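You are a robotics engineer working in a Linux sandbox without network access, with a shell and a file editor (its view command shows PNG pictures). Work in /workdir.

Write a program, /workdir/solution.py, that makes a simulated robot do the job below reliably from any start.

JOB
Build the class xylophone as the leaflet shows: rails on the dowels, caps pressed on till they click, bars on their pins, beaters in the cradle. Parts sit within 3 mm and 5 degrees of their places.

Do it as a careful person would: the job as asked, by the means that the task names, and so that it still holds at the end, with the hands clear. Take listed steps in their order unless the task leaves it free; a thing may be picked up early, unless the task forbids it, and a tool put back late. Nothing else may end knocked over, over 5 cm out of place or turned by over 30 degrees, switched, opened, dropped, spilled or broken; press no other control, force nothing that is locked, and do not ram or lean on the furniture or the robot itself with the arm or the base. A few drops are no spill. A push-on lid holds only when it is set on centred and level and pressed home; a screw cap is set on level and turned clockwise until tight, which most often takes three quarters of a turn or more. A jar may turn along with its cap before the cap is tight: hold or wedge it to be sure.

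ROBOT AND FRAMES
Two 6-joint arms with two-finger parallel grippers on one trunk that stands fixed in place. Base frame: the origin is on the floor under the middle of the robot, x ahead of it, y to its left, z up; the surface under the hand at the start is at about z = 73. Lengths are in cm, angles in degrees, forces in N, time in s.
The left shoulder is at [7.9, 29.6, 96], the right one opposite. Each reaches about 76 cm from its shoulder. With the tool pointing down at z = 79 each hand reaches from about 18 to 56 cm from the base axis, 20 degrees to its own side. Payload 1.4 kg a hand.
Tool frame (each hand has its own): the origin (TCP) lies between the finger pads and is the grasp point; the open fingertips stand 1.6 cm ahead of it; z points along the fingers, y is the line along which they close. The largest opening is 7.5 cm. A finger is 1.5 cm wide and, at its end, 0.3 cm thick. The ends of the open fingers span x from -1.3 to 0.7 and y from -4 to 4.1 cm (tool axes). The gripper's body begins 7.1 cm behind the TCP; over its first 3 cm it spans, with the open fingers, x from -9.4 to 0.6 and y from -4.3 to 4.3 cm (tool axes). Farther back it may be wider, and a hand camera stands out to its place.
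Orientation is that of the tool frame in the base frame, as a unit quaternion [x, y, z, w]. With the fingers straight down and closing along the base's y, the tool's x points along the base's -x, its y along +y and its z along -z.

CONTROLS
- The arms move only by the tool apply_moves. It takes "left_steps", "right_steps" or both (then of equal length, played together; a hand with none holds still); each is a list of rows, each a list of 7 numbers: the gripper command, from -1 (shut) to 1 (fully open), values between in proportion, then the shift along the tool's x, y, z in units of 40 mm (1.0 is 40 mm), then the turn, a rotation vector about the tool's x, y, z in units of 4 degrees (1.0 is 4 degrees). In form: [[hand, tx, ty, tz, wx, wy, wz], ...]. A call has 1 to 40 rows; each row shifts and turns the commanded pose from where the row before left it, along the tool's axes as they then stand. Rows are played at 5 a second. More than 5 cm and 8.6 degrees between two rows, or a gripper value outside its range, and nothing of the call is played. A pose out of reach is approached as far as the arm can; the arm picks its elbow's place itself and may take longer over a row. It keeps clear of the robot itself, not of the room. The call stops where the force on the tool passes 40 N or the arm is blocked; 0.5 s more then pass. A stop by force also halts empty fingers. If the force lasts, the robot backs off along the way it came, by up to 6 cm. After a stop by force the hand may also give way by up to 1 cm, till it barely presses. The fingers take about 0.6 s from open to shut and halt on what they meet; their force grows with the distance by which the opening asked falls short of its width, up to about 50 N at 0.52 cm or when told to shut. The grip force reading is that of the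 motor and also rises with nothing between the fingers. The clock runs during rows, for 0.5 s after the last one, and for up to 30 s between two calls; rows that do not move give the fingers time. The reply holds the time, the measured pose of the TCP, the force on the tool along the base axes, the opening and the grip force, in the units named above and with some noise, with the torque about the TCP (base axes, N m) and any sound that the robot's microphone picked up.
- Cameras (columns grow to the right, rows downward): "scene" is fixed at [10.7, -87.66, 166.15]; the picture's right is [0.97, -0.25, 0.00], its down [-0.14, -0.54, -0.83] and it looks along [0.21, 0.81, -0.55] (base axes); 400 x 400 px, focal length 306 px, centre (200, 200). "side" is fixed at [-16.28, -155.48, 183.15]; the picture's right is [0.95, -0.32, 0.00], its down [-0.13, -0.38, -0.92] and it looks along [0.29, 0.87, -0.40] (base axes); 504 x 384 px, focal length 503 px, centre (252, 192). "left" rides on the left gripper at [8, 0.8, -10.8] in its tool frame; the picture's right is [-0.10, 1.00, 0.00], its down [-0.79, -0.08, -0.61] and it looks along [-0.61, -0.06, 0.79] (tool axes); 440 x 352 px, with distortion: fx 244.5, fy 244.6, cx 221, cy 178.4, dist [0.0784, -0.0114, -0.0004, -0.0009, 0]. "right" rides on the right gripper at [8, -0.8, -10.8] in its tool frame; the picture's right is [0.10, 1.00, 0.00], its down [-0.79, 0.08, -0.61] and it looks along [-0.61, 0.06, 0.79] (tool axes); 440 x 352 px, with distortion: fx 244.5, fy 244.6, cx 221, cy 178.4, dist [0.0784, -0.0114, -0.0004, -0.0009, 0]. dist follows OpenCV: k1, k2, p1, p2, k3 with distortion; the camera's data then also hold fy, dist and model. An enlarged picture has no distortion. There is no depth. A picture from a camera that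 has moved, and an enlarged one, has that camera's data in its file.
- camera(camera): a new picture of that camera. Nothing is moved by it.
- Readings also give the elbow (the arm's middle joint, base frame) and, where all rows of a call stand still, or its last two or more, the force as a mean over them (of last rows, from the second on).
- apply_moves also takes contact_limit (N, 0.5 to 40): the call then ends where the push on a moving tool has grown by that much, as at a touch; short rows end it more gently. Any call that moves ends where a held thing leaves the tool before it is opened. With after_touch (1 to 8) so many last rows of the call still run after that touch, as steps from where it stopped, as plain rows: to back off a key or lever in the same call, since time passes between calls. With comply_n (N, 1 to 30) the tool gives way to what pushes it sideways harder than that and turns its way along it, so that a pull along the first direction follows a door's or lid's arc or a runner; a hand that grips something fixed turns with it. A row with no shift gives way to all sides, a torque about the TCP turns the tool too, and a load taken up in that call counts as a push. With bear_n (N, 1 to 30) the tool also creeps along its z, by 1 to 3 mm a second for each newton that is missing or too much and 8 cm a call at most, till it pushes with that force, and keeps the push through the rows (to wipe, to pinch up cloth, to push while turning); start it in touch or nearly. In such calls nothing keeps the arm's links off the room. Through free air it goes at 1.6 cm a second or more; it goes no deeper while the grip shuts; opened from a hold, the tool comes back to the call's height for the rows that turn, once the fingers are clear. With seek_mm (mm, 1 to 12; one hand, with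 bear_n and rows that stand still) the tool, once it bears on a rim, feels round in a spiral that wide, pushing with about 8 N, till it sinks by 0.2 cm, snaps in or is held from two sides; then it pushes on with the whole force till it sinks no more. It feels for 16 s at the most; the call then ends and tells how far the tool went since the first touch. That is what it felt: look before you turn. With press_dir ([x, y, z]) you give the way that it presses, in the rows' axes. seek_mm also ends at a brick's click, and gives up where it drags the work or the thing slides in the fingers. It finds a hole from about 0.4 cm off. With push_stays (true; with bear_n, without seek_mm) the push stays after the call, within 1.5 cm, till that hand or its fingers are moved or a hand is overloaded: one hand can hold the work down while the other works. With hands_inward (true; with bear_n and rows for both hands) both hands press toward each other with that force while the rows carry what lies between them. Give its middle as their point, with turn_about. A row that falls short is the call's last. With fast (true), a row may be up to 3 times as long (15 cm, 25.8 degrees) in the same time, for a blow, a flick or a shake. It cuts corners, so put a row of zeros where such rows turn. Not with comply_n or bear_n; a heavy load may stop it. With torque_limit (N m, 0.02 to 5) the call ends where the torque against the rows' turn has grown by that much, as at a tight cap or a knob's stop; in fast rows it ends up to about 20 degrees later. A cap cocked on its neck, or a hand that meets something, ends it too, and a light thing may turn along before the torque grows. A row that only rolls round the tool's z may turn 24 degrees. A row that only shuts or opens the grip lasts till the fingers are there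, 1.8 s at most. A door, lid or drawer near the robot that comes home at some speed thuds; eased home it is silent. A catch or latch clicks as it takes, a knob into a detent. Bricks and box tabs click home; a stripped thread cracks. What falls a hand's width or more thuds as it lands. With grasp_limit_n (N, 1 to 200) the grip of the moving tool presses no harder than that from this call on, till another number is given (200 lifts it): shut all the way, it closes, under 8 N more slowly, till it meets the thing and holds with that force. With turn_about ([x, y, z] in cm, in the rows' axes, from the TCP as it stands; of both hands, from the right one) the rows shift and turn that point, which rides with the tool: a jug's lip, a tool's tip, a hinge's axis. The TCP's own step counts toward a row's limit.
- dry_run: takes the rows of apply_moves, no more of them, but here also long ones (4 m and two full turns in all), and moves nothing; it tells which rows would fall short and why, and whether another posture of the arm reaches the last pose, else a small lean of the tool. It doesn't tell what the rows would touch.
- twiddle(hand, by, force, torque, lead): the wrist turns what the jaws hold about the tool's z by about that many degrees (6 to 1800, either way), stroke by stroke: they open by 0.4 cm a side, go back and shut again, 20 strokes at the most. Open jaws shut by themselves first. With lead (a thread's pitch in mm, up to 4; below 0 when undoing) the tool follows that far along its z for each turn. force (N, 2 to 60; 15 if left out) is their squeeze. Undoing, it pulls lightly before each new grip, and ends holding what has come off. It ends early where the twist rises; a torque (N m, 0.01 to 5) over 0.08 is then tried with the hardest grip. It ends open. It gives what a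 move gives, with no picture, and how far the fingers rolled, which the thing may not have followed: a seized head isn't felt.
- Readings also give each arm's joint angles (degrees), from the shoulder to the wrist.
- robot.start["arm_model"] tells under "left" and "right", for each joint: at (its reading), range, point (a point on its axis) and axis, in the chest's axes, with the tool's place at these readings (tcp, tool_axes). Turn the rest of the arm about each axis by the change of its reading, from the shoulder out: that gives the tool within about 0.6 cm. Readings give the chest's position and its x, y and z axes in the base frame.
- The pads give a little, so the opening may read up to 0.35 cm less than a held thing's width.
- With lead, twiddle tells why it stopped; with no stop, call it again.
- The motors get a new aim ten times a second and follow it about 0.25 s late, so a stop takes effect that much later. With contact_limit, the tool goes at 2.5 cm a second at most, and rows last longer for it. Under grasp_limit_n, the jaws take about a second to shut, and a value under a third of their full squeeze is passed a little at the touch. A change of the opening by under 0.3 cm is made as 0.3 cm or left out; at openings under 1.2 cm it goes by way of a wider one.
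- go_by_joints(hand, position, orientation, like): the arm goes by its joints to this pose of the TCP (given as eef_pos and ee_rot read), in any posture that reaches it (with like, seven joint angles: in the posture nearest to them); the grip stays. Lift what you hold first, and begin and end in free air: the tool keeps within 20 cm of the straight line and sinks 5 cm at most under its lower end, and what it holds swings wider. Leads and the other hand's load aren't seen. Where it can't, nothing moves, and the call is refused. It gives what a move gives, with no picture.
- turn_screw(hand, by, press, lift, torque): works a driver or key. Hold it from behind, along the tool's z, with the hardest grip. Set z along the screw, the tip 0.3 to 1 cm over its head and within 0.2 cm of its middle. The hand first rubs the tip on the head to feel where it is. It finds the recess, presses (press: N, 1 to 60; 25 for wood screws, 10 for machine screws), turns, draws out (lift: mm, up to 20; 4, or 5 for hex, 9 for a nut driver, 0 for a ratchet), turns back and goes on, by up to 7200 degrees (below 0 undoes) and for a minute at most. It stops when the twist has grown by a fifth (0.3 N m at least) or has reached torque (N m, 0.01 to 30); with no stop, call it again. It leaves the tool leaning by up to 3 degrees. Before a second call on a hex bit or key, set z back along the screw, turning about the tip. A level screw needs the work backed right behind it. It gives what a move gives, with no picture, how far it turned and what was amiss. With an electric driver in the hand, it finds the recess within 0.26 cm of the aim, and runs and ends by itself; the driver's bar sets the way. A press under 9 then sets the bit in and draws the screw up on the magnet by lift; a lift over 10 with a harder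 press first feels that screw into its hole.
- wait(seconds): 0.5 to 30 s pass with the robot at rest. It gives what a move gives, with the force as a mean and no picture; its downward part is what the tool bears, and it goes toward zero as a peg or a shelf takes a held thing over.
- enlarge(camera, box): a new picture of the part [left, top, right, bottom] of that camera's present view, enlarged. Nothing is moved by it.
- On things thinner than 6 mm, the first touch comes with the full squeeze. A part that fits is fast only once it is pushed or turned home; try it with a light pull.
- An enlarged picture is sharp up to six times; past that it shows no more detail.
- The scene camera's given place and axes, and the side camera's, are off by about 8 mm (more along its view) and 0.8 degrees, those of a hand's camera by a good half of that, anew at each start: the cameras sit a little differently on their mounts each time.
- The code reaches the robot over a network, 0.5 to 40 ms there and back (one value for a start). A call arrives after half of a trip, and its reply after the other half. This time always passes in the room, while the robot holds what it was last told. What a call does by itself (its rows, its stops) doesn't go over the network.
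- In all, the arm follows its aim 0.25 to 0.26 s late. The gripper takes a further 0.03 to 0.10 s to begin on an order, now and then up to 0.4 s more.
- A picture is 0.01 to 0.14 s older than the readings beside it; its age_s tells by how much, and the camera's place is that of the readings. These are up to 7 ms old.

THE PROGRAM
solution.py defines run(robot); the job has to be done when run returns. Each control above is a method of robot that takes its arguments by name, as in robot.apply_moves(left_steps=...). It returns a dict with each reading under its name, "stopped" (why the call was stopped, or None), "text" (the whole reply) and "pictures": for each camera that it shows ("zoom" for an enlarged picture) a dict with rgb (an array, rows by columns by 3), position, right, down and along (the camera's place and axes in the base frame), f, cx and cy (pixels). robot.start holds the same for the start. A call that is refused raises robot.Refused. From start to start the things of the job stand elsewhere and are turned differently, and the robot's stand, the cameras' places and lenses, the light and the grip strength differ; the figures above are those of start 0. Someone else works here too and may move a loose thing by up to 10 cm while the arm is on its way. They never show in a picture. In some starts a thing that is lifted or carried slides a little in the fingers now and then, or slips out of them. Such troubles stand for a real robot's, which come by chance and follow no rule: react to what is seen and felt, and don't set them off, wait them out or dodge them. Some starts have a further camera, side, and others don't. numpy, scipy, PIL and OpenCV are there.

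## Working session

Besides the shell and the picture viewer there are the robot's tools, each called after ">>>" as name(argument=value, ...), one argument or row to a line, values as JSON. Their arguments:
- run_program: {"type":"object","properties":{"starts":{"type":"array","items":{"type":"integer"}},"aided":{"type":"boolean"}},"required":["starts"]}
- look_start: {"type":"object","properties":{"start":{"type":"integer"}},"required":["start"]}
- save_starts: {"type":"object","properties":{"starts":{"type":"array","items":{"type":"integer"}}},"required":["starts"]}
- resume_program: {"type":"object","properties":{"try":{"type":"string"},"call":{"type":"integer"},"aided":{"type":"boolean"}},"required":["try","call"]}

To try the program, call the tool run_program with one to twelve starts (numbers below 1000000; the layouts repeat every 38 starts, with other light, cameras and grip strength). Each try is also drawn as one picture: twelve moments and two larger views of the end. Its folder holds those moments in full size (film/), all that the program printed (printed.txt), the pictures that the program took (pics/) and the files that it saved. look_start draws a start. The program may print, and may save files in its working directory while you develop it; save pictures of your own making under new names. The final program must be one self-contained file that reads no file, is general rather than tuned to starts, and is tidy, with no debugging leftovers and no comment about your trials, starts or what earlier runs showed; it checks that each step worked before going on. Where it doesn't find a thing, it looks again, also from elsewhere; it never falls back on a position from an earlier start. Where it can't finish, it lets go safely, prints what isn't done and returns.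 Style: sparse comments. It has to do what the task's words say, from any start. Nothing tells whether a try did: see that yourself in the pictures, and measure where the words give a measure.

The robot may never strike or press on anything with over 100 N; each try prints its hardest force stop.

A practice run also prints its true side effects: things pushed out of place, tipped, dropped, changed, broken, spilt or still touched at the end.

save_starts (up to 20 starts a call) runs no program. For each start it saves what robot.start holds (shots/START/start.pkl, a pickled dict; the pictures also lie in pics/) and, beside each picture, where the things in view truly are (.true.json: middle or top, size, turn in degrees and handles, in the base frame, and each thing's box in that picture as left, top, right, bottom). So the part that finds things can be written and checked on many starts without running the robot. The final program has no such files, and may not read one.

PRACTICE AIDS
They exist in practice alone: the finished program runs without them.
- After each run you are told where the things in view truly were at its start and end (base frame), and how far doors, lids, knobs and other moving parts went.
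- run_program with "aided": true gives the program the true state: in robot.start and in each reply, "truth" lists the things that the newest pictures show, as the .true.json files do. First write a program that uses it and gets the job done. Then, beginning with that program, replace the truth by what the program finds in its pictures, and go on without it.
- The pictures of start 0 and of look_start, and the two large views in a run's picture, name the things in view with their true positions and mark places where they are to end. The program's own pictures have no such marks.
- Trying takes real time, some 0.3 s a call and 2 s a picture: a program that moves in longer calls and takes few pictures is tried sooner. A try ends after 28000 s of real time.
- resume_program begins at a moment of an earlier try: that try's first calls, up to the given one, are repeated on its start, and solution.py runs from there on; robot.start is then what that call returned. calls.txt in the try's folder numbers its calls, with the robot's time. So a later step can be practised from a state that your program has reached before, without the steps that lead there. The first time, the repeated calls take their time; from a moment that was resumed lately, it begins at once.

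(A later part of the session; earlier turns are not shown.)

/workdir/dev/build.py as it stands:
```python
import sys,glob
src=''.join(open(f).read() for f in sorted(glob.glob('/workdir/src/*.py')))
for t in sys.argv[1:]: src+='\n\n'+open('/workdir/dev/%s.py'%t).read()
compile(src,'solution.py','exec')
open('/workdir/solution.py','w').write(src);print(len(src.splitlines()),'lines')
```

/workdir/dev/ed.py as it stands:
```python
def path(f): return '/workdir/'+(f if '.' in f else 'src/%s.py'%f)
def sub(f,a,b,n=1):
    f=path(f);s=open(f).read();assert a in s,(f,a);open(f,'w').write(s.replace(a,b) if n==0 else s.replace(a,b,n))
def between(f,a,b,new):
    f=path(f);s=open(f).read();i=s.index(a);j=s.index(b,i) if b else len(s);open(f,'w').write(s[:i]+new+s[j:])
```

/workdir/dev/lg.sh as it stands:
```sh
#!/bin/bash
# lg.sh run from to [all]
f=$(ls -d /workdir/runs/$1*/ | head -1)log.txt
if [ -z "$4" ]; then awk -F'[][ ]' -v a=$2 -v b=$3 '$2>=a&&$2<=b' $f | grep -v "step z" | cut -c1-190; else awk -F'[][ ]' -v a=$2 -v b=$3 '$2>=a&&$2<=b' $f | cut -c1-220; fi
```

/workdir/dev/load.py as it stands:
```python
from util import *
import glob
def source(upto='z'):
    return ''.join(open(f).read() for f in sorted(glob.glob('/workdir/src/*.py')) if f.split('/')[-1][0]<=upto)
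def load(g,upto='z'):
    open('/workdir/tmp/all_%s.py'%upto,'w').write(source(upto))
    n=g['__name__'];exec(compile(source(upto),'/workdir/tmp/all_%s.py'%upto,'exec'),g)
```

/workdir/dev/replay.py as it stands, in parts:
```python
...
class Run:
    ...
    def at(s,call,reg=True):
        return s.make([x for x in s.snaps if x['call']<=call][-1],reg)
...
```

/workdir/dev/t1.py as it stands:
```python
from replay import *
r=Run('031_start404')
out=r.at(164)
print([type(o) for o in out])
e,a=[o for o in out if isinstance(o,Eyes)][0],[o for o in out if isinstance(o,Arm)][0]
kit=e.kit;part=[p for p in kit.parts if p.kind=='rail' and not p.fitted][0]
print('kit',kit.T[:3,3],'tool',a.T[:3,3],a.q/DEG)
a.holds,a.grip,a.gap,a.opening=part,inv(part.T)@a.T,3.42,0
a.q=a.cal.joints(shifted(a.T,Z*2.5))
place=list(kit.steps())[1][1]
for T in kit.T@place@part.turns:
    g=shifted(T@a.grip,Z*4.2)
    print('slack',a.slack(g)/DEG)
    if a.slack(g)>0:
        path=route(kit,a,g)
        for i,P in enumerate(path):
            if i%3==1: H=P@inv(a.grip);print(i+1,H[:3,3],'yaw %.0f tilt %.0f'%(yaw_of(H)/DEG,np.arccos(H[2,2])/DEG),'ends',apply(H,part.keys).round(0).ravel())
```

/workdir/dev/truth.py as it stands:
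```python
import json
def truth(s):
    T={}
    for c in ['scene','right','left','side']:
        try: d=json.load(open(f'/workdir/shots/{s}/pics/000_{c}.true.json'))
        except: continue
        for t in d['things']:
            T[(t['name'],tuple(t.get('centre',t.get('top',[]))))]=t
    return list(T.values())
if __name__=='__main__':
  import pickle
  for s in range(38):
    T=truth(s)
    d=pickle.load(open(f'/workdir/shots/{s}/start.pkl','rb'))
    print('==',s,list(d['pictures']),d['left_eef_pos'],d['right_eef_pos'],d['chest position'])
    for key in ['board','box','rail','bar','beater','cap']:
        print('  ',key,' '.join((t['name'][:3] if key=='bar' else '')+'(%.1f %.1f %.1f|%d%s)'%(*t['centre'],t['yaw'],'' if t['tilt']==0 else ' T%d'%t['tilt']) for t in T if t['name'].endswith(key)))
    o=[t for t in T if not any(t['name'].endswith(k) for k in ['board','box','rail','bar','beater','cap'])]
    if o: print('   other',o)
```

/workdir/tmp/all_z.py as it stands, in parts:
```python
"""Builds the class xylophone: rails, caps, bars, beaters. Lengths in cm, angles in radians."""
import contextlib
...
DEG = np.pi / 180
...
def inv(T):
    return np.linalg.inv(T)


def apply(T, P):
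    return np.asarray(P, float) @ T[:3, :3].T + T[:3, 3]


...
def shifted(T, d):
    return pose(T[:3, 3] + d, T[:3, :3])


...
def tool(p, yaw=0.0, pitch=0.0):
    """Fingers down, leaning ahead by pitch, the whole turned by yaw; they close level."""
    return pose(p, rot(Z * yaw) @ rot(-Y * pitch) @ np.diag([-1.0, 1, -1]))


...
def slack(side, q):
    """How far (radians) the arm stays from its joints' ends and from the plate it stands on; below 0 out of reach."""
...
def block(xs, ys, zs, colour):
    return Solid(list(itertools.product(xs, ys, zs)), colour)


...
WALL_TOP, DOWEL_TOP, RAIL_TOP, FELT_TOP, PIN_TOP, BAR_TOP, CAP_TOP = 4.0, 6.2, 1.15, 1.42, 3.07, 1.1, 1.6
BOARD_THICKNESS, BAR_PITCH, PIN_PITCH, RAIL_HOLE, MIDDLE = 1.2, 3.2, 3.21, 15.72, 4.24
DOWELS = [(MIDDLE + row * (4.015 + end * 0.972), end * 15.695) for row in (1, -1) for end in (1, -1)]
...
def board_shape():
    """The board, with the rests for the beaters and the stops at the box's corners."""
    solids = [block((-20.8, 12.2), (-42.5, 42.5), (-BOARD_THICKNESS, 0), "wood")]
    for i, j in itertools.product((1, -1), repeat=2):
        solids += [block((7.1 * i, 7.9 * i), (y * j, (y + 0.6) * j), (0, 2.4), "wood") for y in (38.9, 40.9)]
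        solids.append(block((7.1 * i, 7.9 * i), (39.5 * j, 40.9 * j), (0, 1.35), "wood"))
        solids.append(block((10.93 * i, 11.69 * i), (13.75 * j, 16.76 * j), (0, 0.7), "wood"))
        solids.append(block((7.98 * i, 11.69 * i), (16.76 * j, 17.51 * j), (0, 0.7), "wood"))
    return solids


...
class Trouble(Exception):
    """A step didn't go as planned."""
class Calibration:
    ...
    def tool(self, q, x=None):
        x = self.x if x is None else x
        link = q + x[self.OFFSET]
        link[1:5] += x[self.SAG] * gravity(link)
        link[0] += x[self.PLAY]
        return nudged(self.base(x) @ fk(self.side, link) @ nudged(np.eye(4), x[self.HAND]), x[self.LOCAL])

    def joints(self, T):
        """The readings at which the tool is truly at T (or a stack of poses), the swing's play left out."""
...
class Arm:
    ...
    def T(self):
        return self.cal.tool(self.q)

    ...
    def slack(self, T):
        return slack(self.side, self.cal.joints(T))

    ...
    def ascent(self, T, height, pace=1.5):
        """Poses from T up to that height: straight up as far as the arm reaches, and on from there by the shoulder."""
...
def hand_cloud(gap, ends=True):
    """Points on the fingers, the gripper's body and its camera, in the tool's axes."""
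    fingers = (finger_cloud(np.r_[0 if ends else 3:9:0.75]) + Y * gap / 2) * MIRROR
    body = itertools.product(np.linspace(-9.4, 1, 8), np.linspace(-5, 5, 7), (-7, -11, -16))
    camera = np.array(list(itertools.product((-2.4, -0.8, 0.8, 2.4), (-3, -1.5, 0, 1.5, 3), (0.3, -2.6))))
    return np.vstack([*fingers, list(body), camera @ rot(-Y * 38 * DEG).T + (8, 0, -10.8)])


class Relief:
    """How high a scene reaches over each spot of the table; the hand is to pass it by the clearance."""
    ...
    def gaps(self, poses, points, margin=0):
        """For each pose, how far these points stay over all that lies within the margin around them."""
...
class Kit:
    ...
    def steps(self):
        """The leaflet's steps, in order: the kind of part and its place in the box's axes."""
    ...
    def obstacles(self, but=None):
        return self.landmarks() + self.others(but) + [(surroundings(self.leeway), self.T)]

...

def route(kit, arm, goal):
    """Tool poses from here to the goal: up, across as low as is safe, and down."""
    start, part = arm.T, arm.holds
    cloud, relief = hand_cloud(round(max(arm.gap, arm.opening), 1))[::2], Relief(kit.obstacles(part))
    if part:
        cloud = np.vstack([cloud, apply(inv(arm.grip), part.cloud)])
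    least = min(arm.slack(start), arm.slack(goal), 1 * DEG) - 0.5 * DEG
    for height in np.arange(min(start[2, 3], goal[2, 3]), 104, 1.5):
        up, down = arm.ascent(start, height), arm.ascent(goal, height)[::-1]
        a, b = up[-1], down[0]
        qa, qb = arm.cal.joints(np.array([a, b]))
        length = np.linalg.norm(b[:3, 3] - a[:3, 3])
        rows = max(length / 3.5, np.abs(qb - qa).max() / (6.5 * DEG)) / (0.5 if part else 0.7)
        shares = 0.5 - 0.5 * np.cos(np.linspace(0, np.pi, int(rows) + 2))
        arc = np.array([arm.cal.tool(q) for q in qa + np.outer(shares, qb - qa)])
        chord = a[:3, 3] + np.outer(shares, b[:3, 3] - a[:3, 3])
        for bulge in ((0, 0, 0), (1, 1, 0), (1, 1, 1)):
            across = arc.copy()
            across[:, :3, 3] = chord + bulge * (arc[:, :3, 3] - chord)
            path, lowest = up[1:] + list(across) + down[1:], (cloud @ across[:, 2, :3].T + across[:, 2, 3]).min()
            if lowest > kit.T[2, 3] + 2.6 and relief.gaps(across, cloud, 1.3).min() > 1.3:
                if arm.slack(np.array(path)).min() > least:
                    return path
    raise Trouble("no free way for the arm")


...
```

```bash
cd /workdir/dev && cat > e.py <<'E'
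from ed import *
between('f_plan','def route(',None,'''def crossings(arm, a, b):
    """Ways from pose a to pose b: straight, on the arm's own arc and, with a load, turning late or early."""
    qa, qb = arm.cal.joints(np.array([a, b]))
    line = b[:3, 3] - a[:3, 3]
    moving, turning = np.linalg.norm(line) / 3.5, np.abs(qb - qa).max() / (6.5 * DEG)
    rows = max(moving, turning) / (0.5 if arm.holds else 0.7)
    shares = 0.5 - 0.5 * np.cos(np.linspace(0, np.pi, int(rows) + 2))
    arc = np.array([arm.cal.tool(q) for q in qa + np.outer(shares, qb - qa)])
    chord = a[:3, 3] + np.outer(shares, line)
    ways = [chord + bulge * (arc[:, :3, 3] - chord) for bulge in ((0, 0, 0), (1, 1, 0), (1, 1, 1))]
    if arm.holds and turning > 1.3 * moving:
        ways += [a[:3, 3] + np.outer(gone, line) for gone in (1 - (1 - shares) ** 3, shares ** 3)]
    for way in ways:
        across = arc.copy()
        across[:, :3, 3] = way
        yield across


def route(kit, arm, goal):
    """Tool poses from here to the goal: up, across as low as is safe, and down.

    What the hand holds is kept from swinging out over the table's edge, unless there is no other way.
    """
    start, part = arm.T, arm.holds
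    cloud, relief = hand_cloud(round(max(arm.gap, arm.opening), 1))[::2], Relief(kit.obstacles(part))
    if part:
        load = apply(inv(arm.grip), part.cloud)
        cloud = np.vstack([cloud, load])
        edge = min(kit.T[0, 3] + BOARD_NEAR, apply(start, load)[:, 0].min(), apply(goal, load)[:, 0].min()) - 1.5
    least = min(arm.slack(start), arm.slack(goal), 1 * DEG) - 0.5 * DEG
    heights = np.arange(min(start[2, 3], goal[2, 3]), 104, 1.5)
    for height, wary in [(h, True) for h in heights if part and h < 90] + [(h, False) for h in heights]:
        up, down = arm.ascent(start, height), arm.ascent(goal, height)[::-1]
        for across in crossings(arm, up[-1], down[0]):
            if wary and (load @ across[:, 0, :3].T + across[:, 0, 3]).min() < edge:
                continue
            path, lowest = up[1:] + list(across) + down[1:], (cloud @ across[:, 2, :3].T + across[:, 2, 3]).min()
            if lowest > kit.T[2, 3] + 2.6 and relief.gaps(across, cloud, 1.3).min() > 1.3:
                if arm.slack(np.array(path)).min() > least:
                    return path
    raise Trouble("no free way for the arm")
''')
sub('b_model','block((-20.8, 12.2), (-42.5','block((BOARD_NEAR, 12.2), (-42.5')
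sub('b_model','BOARD_THICKNESS, BAR_PITCH, PIN_PITCH, RAIL_HOLE, MIDDLE = 1.2, 3.2','BOARD_THICKNESS, BOARD_NEAR, BAR_PITCH, PIN_PITCH, RAIL_HOLE, MIDDLE = 1.2, -20.8, 3.2')
E
python3 e.py; python3 t1.py; cat fake.py | cut -c1-220 | tail -32
```

```text
[<class 'replay.Eyes'>, <class 'replay.Arm'>, <class 'list'>]
kit [47.   4.  74.2] tool [ 24.38 -13.75  76.51] [-64.58  60.66 -29.34  66.39  14.94 115.13]
slack -20.66818223605774
slack 36.243534449380256
2 [24.29 -7.39 78.54] yaw 88 tilt 0 ends [ 25.   8.  79.  24. -23.  79.]
5 [24.32 -7.26 78.58] yaw 89 tilt 0 ends [ 25.   8.  79.  24. -23.  79.]
8 [24.42 -6.64 78.75] yaw 93 tilt 1 ends [ 24.   9.  79.  25. -22.  78.]
11 [24.61 -5.6  79.04] yaw 102 tilt 3 ends [ 21.  10.  80.  28. -21.  79.]
14 [24.88 -4.37 79.39] yaw 113 tilt 5 ends [ 19.  10.  80.  31. -19.  79.]
17 [25.32 -3.18 79.74] yaw 128 tilt 7 ends [ 16.   9.  81.  35. -16.  79.]
20 [26.1  -2.22 80.05] yaw 145 tilt 9 ends [ 13.   7.  81.  39. -11.  79.]
23 [27.44 -1.59 80.3 ] yaw 164 tilt 11 ends [12.  3. 81. 43. -6. 80.]
26 [29.48 -1.19 80.5 ] yaw -177 tilt 11 ends [14. -2. 80. 45. -0. 81.]
29 [32.23 -0.81 80.7 ] yaw -158 tilt 10 ends [18. -7. 80. 47.  5. 81.]
32 [35.49 -0.25 80.96] yaw -139 tilt 9 ends [ 24. -10.  80.  47.  10.  82.]
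35 [38.9   0.58 81.28] yaw -123 tilt 7 ends [ 30. -13.  80.  47.  14.  82.]
38 [42.05  1.63 81.65] yaw -108 tilt 4 ends [ 37. -13.  81.  47.  17.  82.]
41 [44.61  2.7  81.99] yaw -97 tilt 2 ends [ 43. -13.  82.  47.  18.  82.]
44 [46.35  3.54 82.26] yaw -90 tilt 1 ends [ 46. -12.  82.  46.  19.  82.]
47 [47.16  3.97 82.39] yaw -87 tilt 0 ends [ 48. -12.  82.  46.  20.  82.]
    def go_by_joints(s,**k): raise Exception
    def __init__(s,k): s.start=pickle.load(open(f'/workdir/shots/{k}/start.pkl','rb'))
def one(k):
    kit=kit_from(globals(),truth(k));r=Rob(k);arms=[Arm(r,h) for h in('left','right')];t0=time.time();out=[]
    for kind,place in kit.steps():
        ps=[p for p in kit.parts if p.kind==kind and not p.fitted and p.T is not None]
        if not ps: out.append(kind+'?');continue
        tg=kit.T@place@ps[0].turns
        for it in range(4):
            ms=[(plan(kit,arms,p,tg),p) for p in ps];ms=[m for m in ms if m[0]]
            if not ms: out.append(kind+' FAIL');ps[0].T=tg[0];ps[0].fitted=True;break
            m,p=min(ms,key=lambda m:m[0].cost);T=m.target@m.grip.pose
            a=m.arm
            try:
                a.q=a.cal.joints(tool([27,46*a.side,96]));route(kit,a,shifted(p.T@m.grip.pose,Z*HOVER))
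                a.q=a.cal.joints(shifted(p.T@m.grip.pose,Z*2.5));a.holds=p;a.grip=m.grip.pose;a.gap=a.opening=m.grip.width
                route(kit,a,shifted(T,Z*(p.guide+2)));e=''
            except Trouble: e='NOWAY'
            a.holds=None;el=a.cal.joints(shifted(T,Z*2))[2]/DEG
            if hidden(a,p.T@m.grip.pose,apply(p.T,p.mark)): e+='H'
            if m.grip.spares.min()<.4: e+='t%.2f'%m.grip.spares.min()
            if el<-45: e+='e%d'%el
            ln=np.arccos(-T[2,2])/DEG
            if e or m.cost>2.5 or ln>30: out.append('%s:%s%d/%.1f%s'%(kind[:3],m.arm.hand[0],ln,m.cost,e))
            p.T=m.target
            if np.abs(tg-m.target).max((1,2)).min()<1e-6: p.fitted=True;break
            out.append('>')
    return '%d %s %.0fs %s'%(k,kit.T[:2,3],time.time()-t0,' '.join(out))
load(globals(),'f')
if __name__=='__main__':
    import multiprocessing as mp
    for r in mp.Pool(2).imap(one,list(map(int,sys.argv[1:])) or range(38)): print(r,flush=True)
```

```bash
cd /workdir/dev && cat >> t1.py <<'E'
        load_=apply(inv(a.grip),part.cloud);cloud=np.vstack([hand_cloud(3.4)[::2],load_]);relief=Relief(kit.obstacles(part))
        for h in (80,83,86,89):
            up,down=a.ascent(a.T,h),a.ascent(g,h)[::-1]
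            for ac in list(crossings(a,up[-1],down[0]))[:4]:
                print(h,'x %.1f'%(load_@ac[:,0,:3].T+ac[:,0,3]).min(),'gap %.1f'%relief.gaps(ac,cloud,1.3).min(),'slack %.1f'%(a.slack(ac).min()/DEG),len(ac))
E
python3 t1.py | tail -16
```

```text
80 x 11.1 gap 0.5 slack 2.7 46
80 x 13.7 gap -0.2 slack 2.8 46
80 x 13.7 gap 0.1 slack 2.8 46
80 x 19.6 gap 0.4 slack 2.7 46
83 x 11.1 gap 1.7 slack 2.7 46
83 x 13.7 gap 1.7 slack 2.8 46
83 x 13.7 gap 1.7 slack 2.8 46
83 x 19.6 gap 0.8 slack 2.7 46
86 x 11.1 gap 1.9 slack 2.6 46
86 x 13.8 gap 1.9 slack 2.7 46
86 x 13.8 gap 1.9 slack 2.7 46
86 x 19.6 gap 1.2 slack 2.6 46
89 x 11.0 gap 4.9 slack 1.9 46
89 x 13.6 gap 4.9 slack 2.0 46
89 x 13.6 gap 4.9 slack 2.0 46
89 x 19.6 gap 4.3 slack 1.9 46
```

```bash
cd /workdir/dev && cat > e.py <<'E'
from ed import *
sub('f_plan','''        ways += [a[:3, 3] + np.outer(gone, line) for gone in (1 - (1 - shares) ** 3, shares ** 3)]
''','''        middle = inv(arm.grip)[:3, 3]
        first, last = apply(a, middle), apply(b, middle)
        for gone in (1 - (1 - shares) ** 2.5, shares ** 2.5):
            ways.append(first + np.outer(gone, last - first) - arc[:, :3, :3] @ middle)
''')
sub('f_plan','apply(goal, load)[:, 0].min()) - 1.5','apply(goal, load)[:, 0].min()) - 2.5')
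E
python3 e.py; python3 t1.py | tail -34 | awk 'NR%2==0 || NR>16'
```

```text
slack 36.243534449380256
5 [24.32 -7.26 78.58] yaw 89 tilt 0 ends [ 25.   8.  79.  24. -23.  79.]
11 [24.61 -5.6  79.04] yaw 102 tilt 3 ends [ 21.  10.  80.  28. -21.  79.]
17 [25.32 -3.18 79.74] yaw 128 tilt 7 ends [ 16.   9.  81.  35. -16.  79.]
23 [27.44 -1.59 80.3 ] yaw 164 tilt 11 ends [12.  3. 81. 43. -6. 80.]
29 [32.23 -0.81 80.7 ] yaw -158 tilt 10 ends [18. -7. 80. 47.  5. 81.]
35 [38.9   0.58 81.28] yaw -123 tilt 7 ends [ 30. -13.  80.  47.  14.  82.]
41 [44.61  2.7  81.99] yaw -97 tilt 2 ends [ 43. -13.  82.  47.  18.  82.]
44 [46.35  3.54 82.26] yaw -90 tilt 1 ends [ 46. -12.  82.  46.  19.  82.]
47 [47.16  3.97 82.39] yaw -87 tilt 0 ends [ 48. -12.  82.  46.  20.  82.]
80 x 11.1 gap 0.5 slack 2.7 46
80 x 13.7 gap -0.2 slack 2.8 46
80 x 13.7 gap 0.1 slack 2.8 46
80 x 22.8 gap -1.7 slack -12.4 46
83 x 11.1 gap 1.7 slack 2.7 46
83 x 13.7 gap 1.7 slack 2.8 46
83 x 13.7 gap 1.7 slack 2.8 46
83 x 22.8 gap -0.6 slack -12.4 46
86 x 11.1 gap 1.9 slack 2.6 46
86 x 13.8 gap 1.9 slack 2.7 46
86 x 13.8 gap 1.9 slack 2.7 46
86 x 22.8 gap 0.5 slack -12.4 46
89 x 11.0 gap 4.9 slack 1.9 46
89 x 13.6 gap 4.9 slack 2.0 46
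89 x 13.6 gap 4.9 slack 2.0 46
89 x 22.6 gap 3.8 slack -12.4 46
```

```bash
cd /workdir/dev && cat > t2.py <<'E'
from replay import *
r=Run('031_start404');e,a,_=r.at(164)
kit=e.kit;part=[p for p in kit.parts if p.kind=='rail' and not p.fitted][0]
a.holds,a.grip,a.gap,a.opening=part,inv(part.T)@a.T,3.42,0
a.q=a.cal.joints(shifted(a.T,Z*2.5))
g=[g for g in (shifted(T@a.grip,Z*4.2) for T in kit.T@list(kit.steps())[1][1]@part.turns) if a.slack(g)>0][0]
load_=apply(inv(a.grip),part.cloud);cloud=np.vstack([hand_cloud(3.4)[::2],load_]);relief=Relief(kit.obstacles(part))
for w in (0,.5,1):
  for k in (1,1.5,2,2.5,3):
    for h in np.arange(79,95,1.5):
        up,down=a.ascent(a.T,h),a.ascent(g,h)[::-1];ac=next(crossings(a,up[-1],down[0]));sh=.5-.5*np.cos(np.linspace(0,np.pi,len(ac)))
        m=w*inv(a.grip)[:3,3];f,l=apply(up[-1],m),apply(down[0],m)
        ac[:,:3,3]=f+np.outer(1-(1-sh)**k,l-f)-ac[:,:3,:3]@m
        if relief.gaps(ac,cloud,1.3).min()>1.3: break
    H=ac@inv(a.grip);i=np.abs(H[:,0,0]).argmax()
    print(w,k,'h',h,'x %.1f'%(load_@ac[:,0,:3].T+ac[:,0,3]).min(),'slack %.1f'%(a.slack(ac).min()/DEG),'crosswise at',H[i,:3,3])
E
python3 t2.py
```

```text
0 1 h 82.0 x 11.1 slack 2.7 crosswise at [29.48 -1.19 80.49]
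0 1.5 h 82.0 x 14.0 slack 2.7 crosswise at [32.76  2.37 81.06]
0 2 h 82.0 x 16.3 slack 2.7 crosswise at [35.04  4.84 81.46]
0 2.5 h 86.5 x 18.2 slack 2.6 crosswise at [36.63  6.55 82.98]
0 3 h 86.5 x 19.6 slack 2.6 crosswise at [37.73  7.75 82.98]
0.5 1 h 83.5 x 14.1 slack 2.7 crosswise at [32.82 -1.34 81.24]
0.5 1.5 h 86.5 x 17.1 slack 2.6 crosswise at [36.15  1.27 83.  ]
0.5 2 h 86.5 x 19.3 slack 2.6 crosswise at [38.46  3.09 83.  ]
0.5 2.5 h 88.0 x 21.2 slack -2.3 crosswise at [40.06  4.36 84.47]
0.5 3 h 88.0 x 22.6 slack -12.4 crosswise at [41.18  5.23 84.48]
1 1 h 86.5 x 17.1 slack -12.4 crosswise at [36.16 -1.5  83.03]
1 1.5 h 86.5 x 19.9 slack -12.4 crosswise at [39.54  0.18 83.03]
1 2 h 88.0 x 22.0 slack -12.4 crosswise at [41.86  1.35 84.5 ]
1 2.5 h 88.0 x 22.6 slack -12.4 crosswise at [43.5   2.16 84.5 ]
1 3 h 88.0 x 22.6 slack -12.4 crosswise at [44.64  2.72 84.51]
```

```bash
cd /workdir/dev && cat > e.py <<'E'
from ed import *
between('f_plan','def crossings(',None,'''def crossings(arm, a, b):
    """Ways from pose a to pose b: straight, or on the arm's own arc. A load is turned well back from the table's edge."""
    qa, qb = arm.cal.joints(np.array([a, b]))
    line = b[:3, 3] - a[:3, 3]
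    moving, turning = np.linalg.norm(line) / 3.5, np.abs(qb - qa).max() / (6.5 * DEG)
    rows = max(moving, turning) / (0.5 if arm.holds else 0.7)
    shares = 0.5 - 0.5 * np.cos(np.linspace(0, np.pi, int(rows) + 2))
    arc = np.array([arm.cal.tool(q) for q in qa + np.outer(shares, qb - qa)])
    chord = a[:3, 3] + np.outer(shares, line)
    ways = [chord + bulge * (arc[:, :3, 3] - chord) for bulge in ((0, 0, 0), (1, 1, 0), (1, 1, 1))]
    if arm.holds and turning > 1.3 * moving:
        ways.insert(0, a[:3, 3] + np.outer(1 - (1 - shares) ** 2 if line[0] > 0 else shares ** 2, line))
    for way in ways:
        arc[:, :3, 3] = way
        yield arc.copy()


def route(kit, arm, goal):
    """Tool poses from here to the goal: up, across as low as is safe, and down."""
    start, part = arm.T, arm.holds
    cloud, relief = hand_cloud(round(max(arm.gap, arm.opening), 1))[::2], Relief(kit.obstacles(part))
    if part:
        cloud = np.vstack([cloud, apply(inv(arm.grip), part.cloud)])
    least = min(arm.slack(start), arm.slack(goal), 1 * DEG) - 0.5 * DEG
    for height in np.arange(min(start[2, 3], goal[2, 3]), 104, 1.5):
        up, down = arm.ascent(start, height), arm.ascent(goal, height)[::-1]
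        for across in crossings(arm, up[-1], down[0]):
            path, lowest = up[1:] + list(across) + down[1:], (cloud @ across[:, 2, :3].T + across[:, 2, 3]).min()
            if lowest > kit.T[2, 3] + 2.6 and relief.gaps(across, cloud, 1.3).min() > 1.3:
                if arm.slack(np.array(path)).min() > least:
                    return path
    raise Trouble("no free way for the arm")
''')
sub('f_plan','"""Ways from pose a to pose b: straight, or on the arm\'s own arc. A load is turned well back from the table\'s edge."""','"""Ways from pose a to pose b, straight or on the arm\'s own arc. A load is turned away from the table\'s edge."""')
sub('b_model','block((BOARD_NEAR, 12.2), (-42.5','block((-20.8, 12.2), (-42.5')
sub('b_model','BOARD_THICKNESS, BOARD_NEAR, BAR_PITCH, PIN_PITCH, RAIL_HOLE, MIDDLE = 1.2, -20.8, 3.2','BOARD_THICKNESS, BAR_PITCH, PIN_PITCH, RAIL_HOLE, MIDDLE = 1.2, 3.2')
E
python3 e.py; python3 t1.py | sed -n '5,20p' | awk 'NR%2==0'; cd ..; dev/lg.sh 031_start408 855 900 | cut -c1-170 | grep -v "reg \|fingers" | tail -22
```

```text
5 [24.43 -7.15 78.6 ] yaw 89 tilt 0 ends [ 25.   9.  79.  24. -23.  79.]
11 [26.17 -3.91 79.31] yaw 102 tilt 3 ends [ 23.  11.  80.  29. -19.  79.]
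17 [29.15  0.97 80.41] yaw 128 tilt 7 ends [ 20.  13.  81.  39. -11.  80.]
23 [32.84  4.26 81.23] yaw 164 tilt 11 ends [18.  9. 82. 48. -0. 81.]
29 [37.48  4.87 81.61] yaw -158 tilt 10 ends [23. -1. 81. 52. 11. 82.]
35 [42.36  4.33 81.88] yaw -123 tilt 7 ends [34. -9. 81. 51. 18. 83.]
41 [45.84  4.03 82.21] yaw -97 tilt 2 ends [ 44. -12.  82.  48.  20.  83.]
47 [47.19  4.   82.4 ] yaw -87 tilt 0 ends [ 48. -12.  82.  46.  20.  82.]
[861 948]   see held beater 1 [0.99] [-0. -0.  0.] [-0.2   0.   -0.07] box [-9.22 -0.01  2.85] tilt 20.5
[868 956]   see lying beater 1 [0.98]  [-0.12  0.09  0.06] [0.14 0.   0.07] box [-9.3   0.09  2.71] tilt 0.1 
[868 956] STAYS? red
[874 963]   see lying red 1 [0.87]  [-0.06  0.19  0.14] [-0.02  0.15 -0.21] box [ 4.18 11.39  5.56] tilt 0.1 
[874 963] STAYS? orange
[879 967]   see lying orange 1 [0.85]  [0.06 0.19 0.09] [-0.16 -0.04 -0.08] box [4.3  8.19 5.51] tilt 0.2 
[879 967] STAYS? yellow
[884 971]   see lying yellow 1 [0.88]  [0.08 0.08 0.07] [-0.04 -0.06 -1.09] box [4.32 4.88 5.49] tilt 0.1 
[884 971] STAYS? green
[889 975]   detect green 0.82 box [4.72 1.54 4.95] up [-0.02  0.    1.  ] 
[889 975]   see lying green 1 [0.71]  [ 0.48 -0.06 -0.47] [-0.13 -1.34  0.72] box [4.72 1.54 4.95] tilt 1.4 
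[889 975] STAYS? teal
[896 990]   see lying teal 1 [0.97]  [0.04 0.17 0.15] [0.12 0.4  0.17] box [ 4.28 -1.43  5.57] tilt 0.4 
[896 990] STAYS? blue
```

```bash
cd /workdir; dev/lg.sh 031_start408 908 975 | cut -c1-170 | grep  "beater\|TROUB" | head -24; echo; grep -n "STAYS? beater" -A7 runs/031_start445/log.txt | cut -c1-170 | head -14;  dev/lg.sh 031_start437 1094 1102 | cut -c1-170
```

```text
[911 1002] STAYS? beater
[916 1006]   see lying beater 1 [0.98]  [ 0.12  0.23 -0.05] [-0.05  0.   -0.2 ] box [-5.86  0.23  2.6 ] tilt 0.0 
[921 1010]   see lying beater 1 [0.96]  [ 0.11  0.23 -0.05] [-0.05 -0.   -0.18] box [-5.87  0.23  2.6 ] tilt 0.1 
[921 1010] PICK beater right at [ 38.13 -16.27  76.8 ] up [0. 0. 1.] pitch 10 yaw 90 cost 0.2 open 1.1+1.5 to [ 38.02 -16.5   76.85] up [0. 0. 1.] cpu 0
[927 1015]   see lying beater 1 [0.98]  [ 0.02 -0.01 -0.04] [ 0.01 -0.   -0.05] box [-5.85  0.21  2.57] tilt 0.0 
[940 1029]   see lying beater 1 [0.83]  [-0.1  -0.02  0.09] [-0.12  0.    0.47] box [-5.95  0.19  2.66] tilt 0.2 
[942 1032] PUT beater [-5.98  0.    2.65]
[947 1036]   see held beater 1 [0.76, 0.78, 0.77] [-0.02 -0.01 -0.01] [-0.06 -0.   -0.21] box [-6.16 -0.21  5.44] tilt 0.2
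[953 1040]   see held beater 1 [0.83] [-0.   -0.01 -0.01] [-0.15  0.   -0.  ] box [-6.02  0.    4.37] tilt 0.3
[960 1044]   see held beater 1 [0.67, 0.78, 0.68] [ 0.03  0.01 -0.02] [-0.22  0.   -0.19] box [-6.09 -0.02  2.62] tilt 0.3
[966 1050]   see lying beater 1 [0.8]  [-0.14 -0.01  0.01] [-0.    0.    0.22] box [-6.12 -0.01  2.66] tilt 0.0 
[966 1050] STAYS? beater
[972 1058]   see lying beater 1 [1.0]  [-0.13  0.11  0.01] [0.04 0.   0.07] box [-9.31  0.11  2.66] tilt 0.0 

822:[1128 1351] STAYS? beater
823-[1133 1354]   reg r OK 0.77/561 [-0.   -0.04  0.02] [-0.05 -0.03  0.02] sd [0.03 0.03 0.02]
824-[1133 1354]   see lying beater 1 [0.98]  [-0.06  0.3  -0.04] [-0.   -0.   -0.11] box [-6.04  0.3   2.61] tilt 0.0 
825-[1138 1358]   reg r OK 0.77/612 [ 0.   -0.01 -0.03] [-0.02 -0.    0.01] sd [0.03 0.03 0.02]
826-[1138 1358]   see lying beater 1 [0.98]  [-0.06  0.3  -0.04] [-0.04 -0.   -0.12] box [-6.04  0.3   2.61] tilt 0.0 
827-[1138 1358] PICK beater right at [46.46 -5.7  76.81] up [0. 0. 1.] pitch 10 yaw 90 cost 0.2 open 1.1+1.5 to [46.52 -6.   76.85] up [0. 0. 1.] cpu 0
828-[1139 1360]   fingers 2.60 -> 2.65
829-[1144 1366]   reg r OK 0.73/225 [-0.    0.    0.03] [ 0.01  0.18 -0.05] sd [0.02 0.02 0.02]
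--
860:[1179 1396] STAYS? beater
861-[1181 1404]   fingers 7.50 -> 7.45
862-[1185 1406]   reg r OK 0.77/496 [-0.   -0.02 -0.01] [ 0.02 -0.02  0.02] sd [0.03 0.03 0.03]
863-[1185 1406]   see lying beater 1 [0.98]  [ 0.02 -0.13 -0.03] [-0.04 -0.   -0.13] box [-9.16 -0.13  2.62] tilt 0.0 
[1094 1232]   reg l OK 0.71/164 [0.03 0.03 0.04] [-0.03 -0.01 -0.05] sd [0.02 0.02 0.02]
[1094 1232]   see held beater 1 [0.96] [ 0.  0. -0.] [0.06 0.   0.03] box [-5.95  0.08  2.76] tilt 19.6
[1095 1234]   fingers 1.44 -> 1.44
[1098 1238]   fingers 6.00 -> 6.02
[1101 1240]   reg l OK 0.75/290 [ 0.1   0.16 -0.04] [-0.08 -0.    0.07] sd [0.02 0.02 0.03]
[1101 1240]   see lying beater 1 [0.99]  [-0.16  0.23  0.02] [0.08 0.   0.13] box [-6.14  0.23  2.67] tilt 0.1 
[1101 1240] TROUBLE the beater isn't seated
[1102 1241]   fingers 6.52 -> 6.51
```

```bash
cd /workdir/dev && cat > e.py <<'E'
from ed import *
sub('a_kin','"""Builds the class xylophone: rails, caps, bars, beaters. Lengths in cm, angles in radians."""','''"""Builds the class xylophone: rails on the dowels, caps pressed on, bars on their pins, beaters in the cradle.

The kit's shapes are matched to the pictures of the hands' cameras; that tells both where the parts lie and where the
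tools truly are. Lengths are in cm, angles in radians.
"""''')
E
python3 e.py; cd ..; python3 dev/build.py dbg; (timeout 550 python3 dev/mock.py 24 2>&1 | tail -5 | cut -c1-500) & (timeout 550 python3 dev/fake.py 0 13 29 20 24 5 2>&1 | cut -c1-300); wait
```

```text
2024 lines
0 [43.9 -1. ] 22s rai:r4/3.9 > rai:r10/3.0 > red:r29/3.2 > >
13 [ 43.9 -11. ] 14s rai:r5/2.6H > >
29 [43.9 -6. ] 17s rai:r14/3.1 > blu:l29/3.4 >
20 [43.9 -1. ] 17s rai:r4/3.9 > cap? red:r29/3.2 > >
24 [48.9  4. ] 17s rai:l4/3.7 > rai:l10/2.9 > cap? cap? > yel:r10/2.7 > pin:l14/3.2 > >
5 [43.9  4. ] 23s rai:l10/2.7e-47 > yel:r25/2.7 pin:l10/2.6 > >
rai@50 set0 rai@126 set0 cap@203 cap@243 cap@285 set0 cap@352 red@391 [397 red bar has moved] set0 ora@474 yel@520 [527 yellow bar has moved] set0 gre@602 tea@647 blu@693 pur@739 [746 purple bar has moved] pin@792 bea@838 bea@878 set2 | looks 6 real 163
not in place: []
```

```bash
cd /workdir && python3 dev/build.py && awk 'length>120' solution.py | wc -l && grep -n "open(\|print(\|import " solution.py && cp solution.py tmp/final_a.py
```

```text
1888 lines
0
6:import contextlib
7:import functools
8:import itertools
9:from collections import namedtuple
11:import cv2
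12:import numpy as np
13:from scipy import ndimage
14:from scipy.linalg import block_diag
15:from scipy.spatial import ConvexHull, cKDTree
16:from scipy.spatial.transform import Rotation
1887:        print(f"Not finished: {trouble}. Still to be fitted: {left}.")
```

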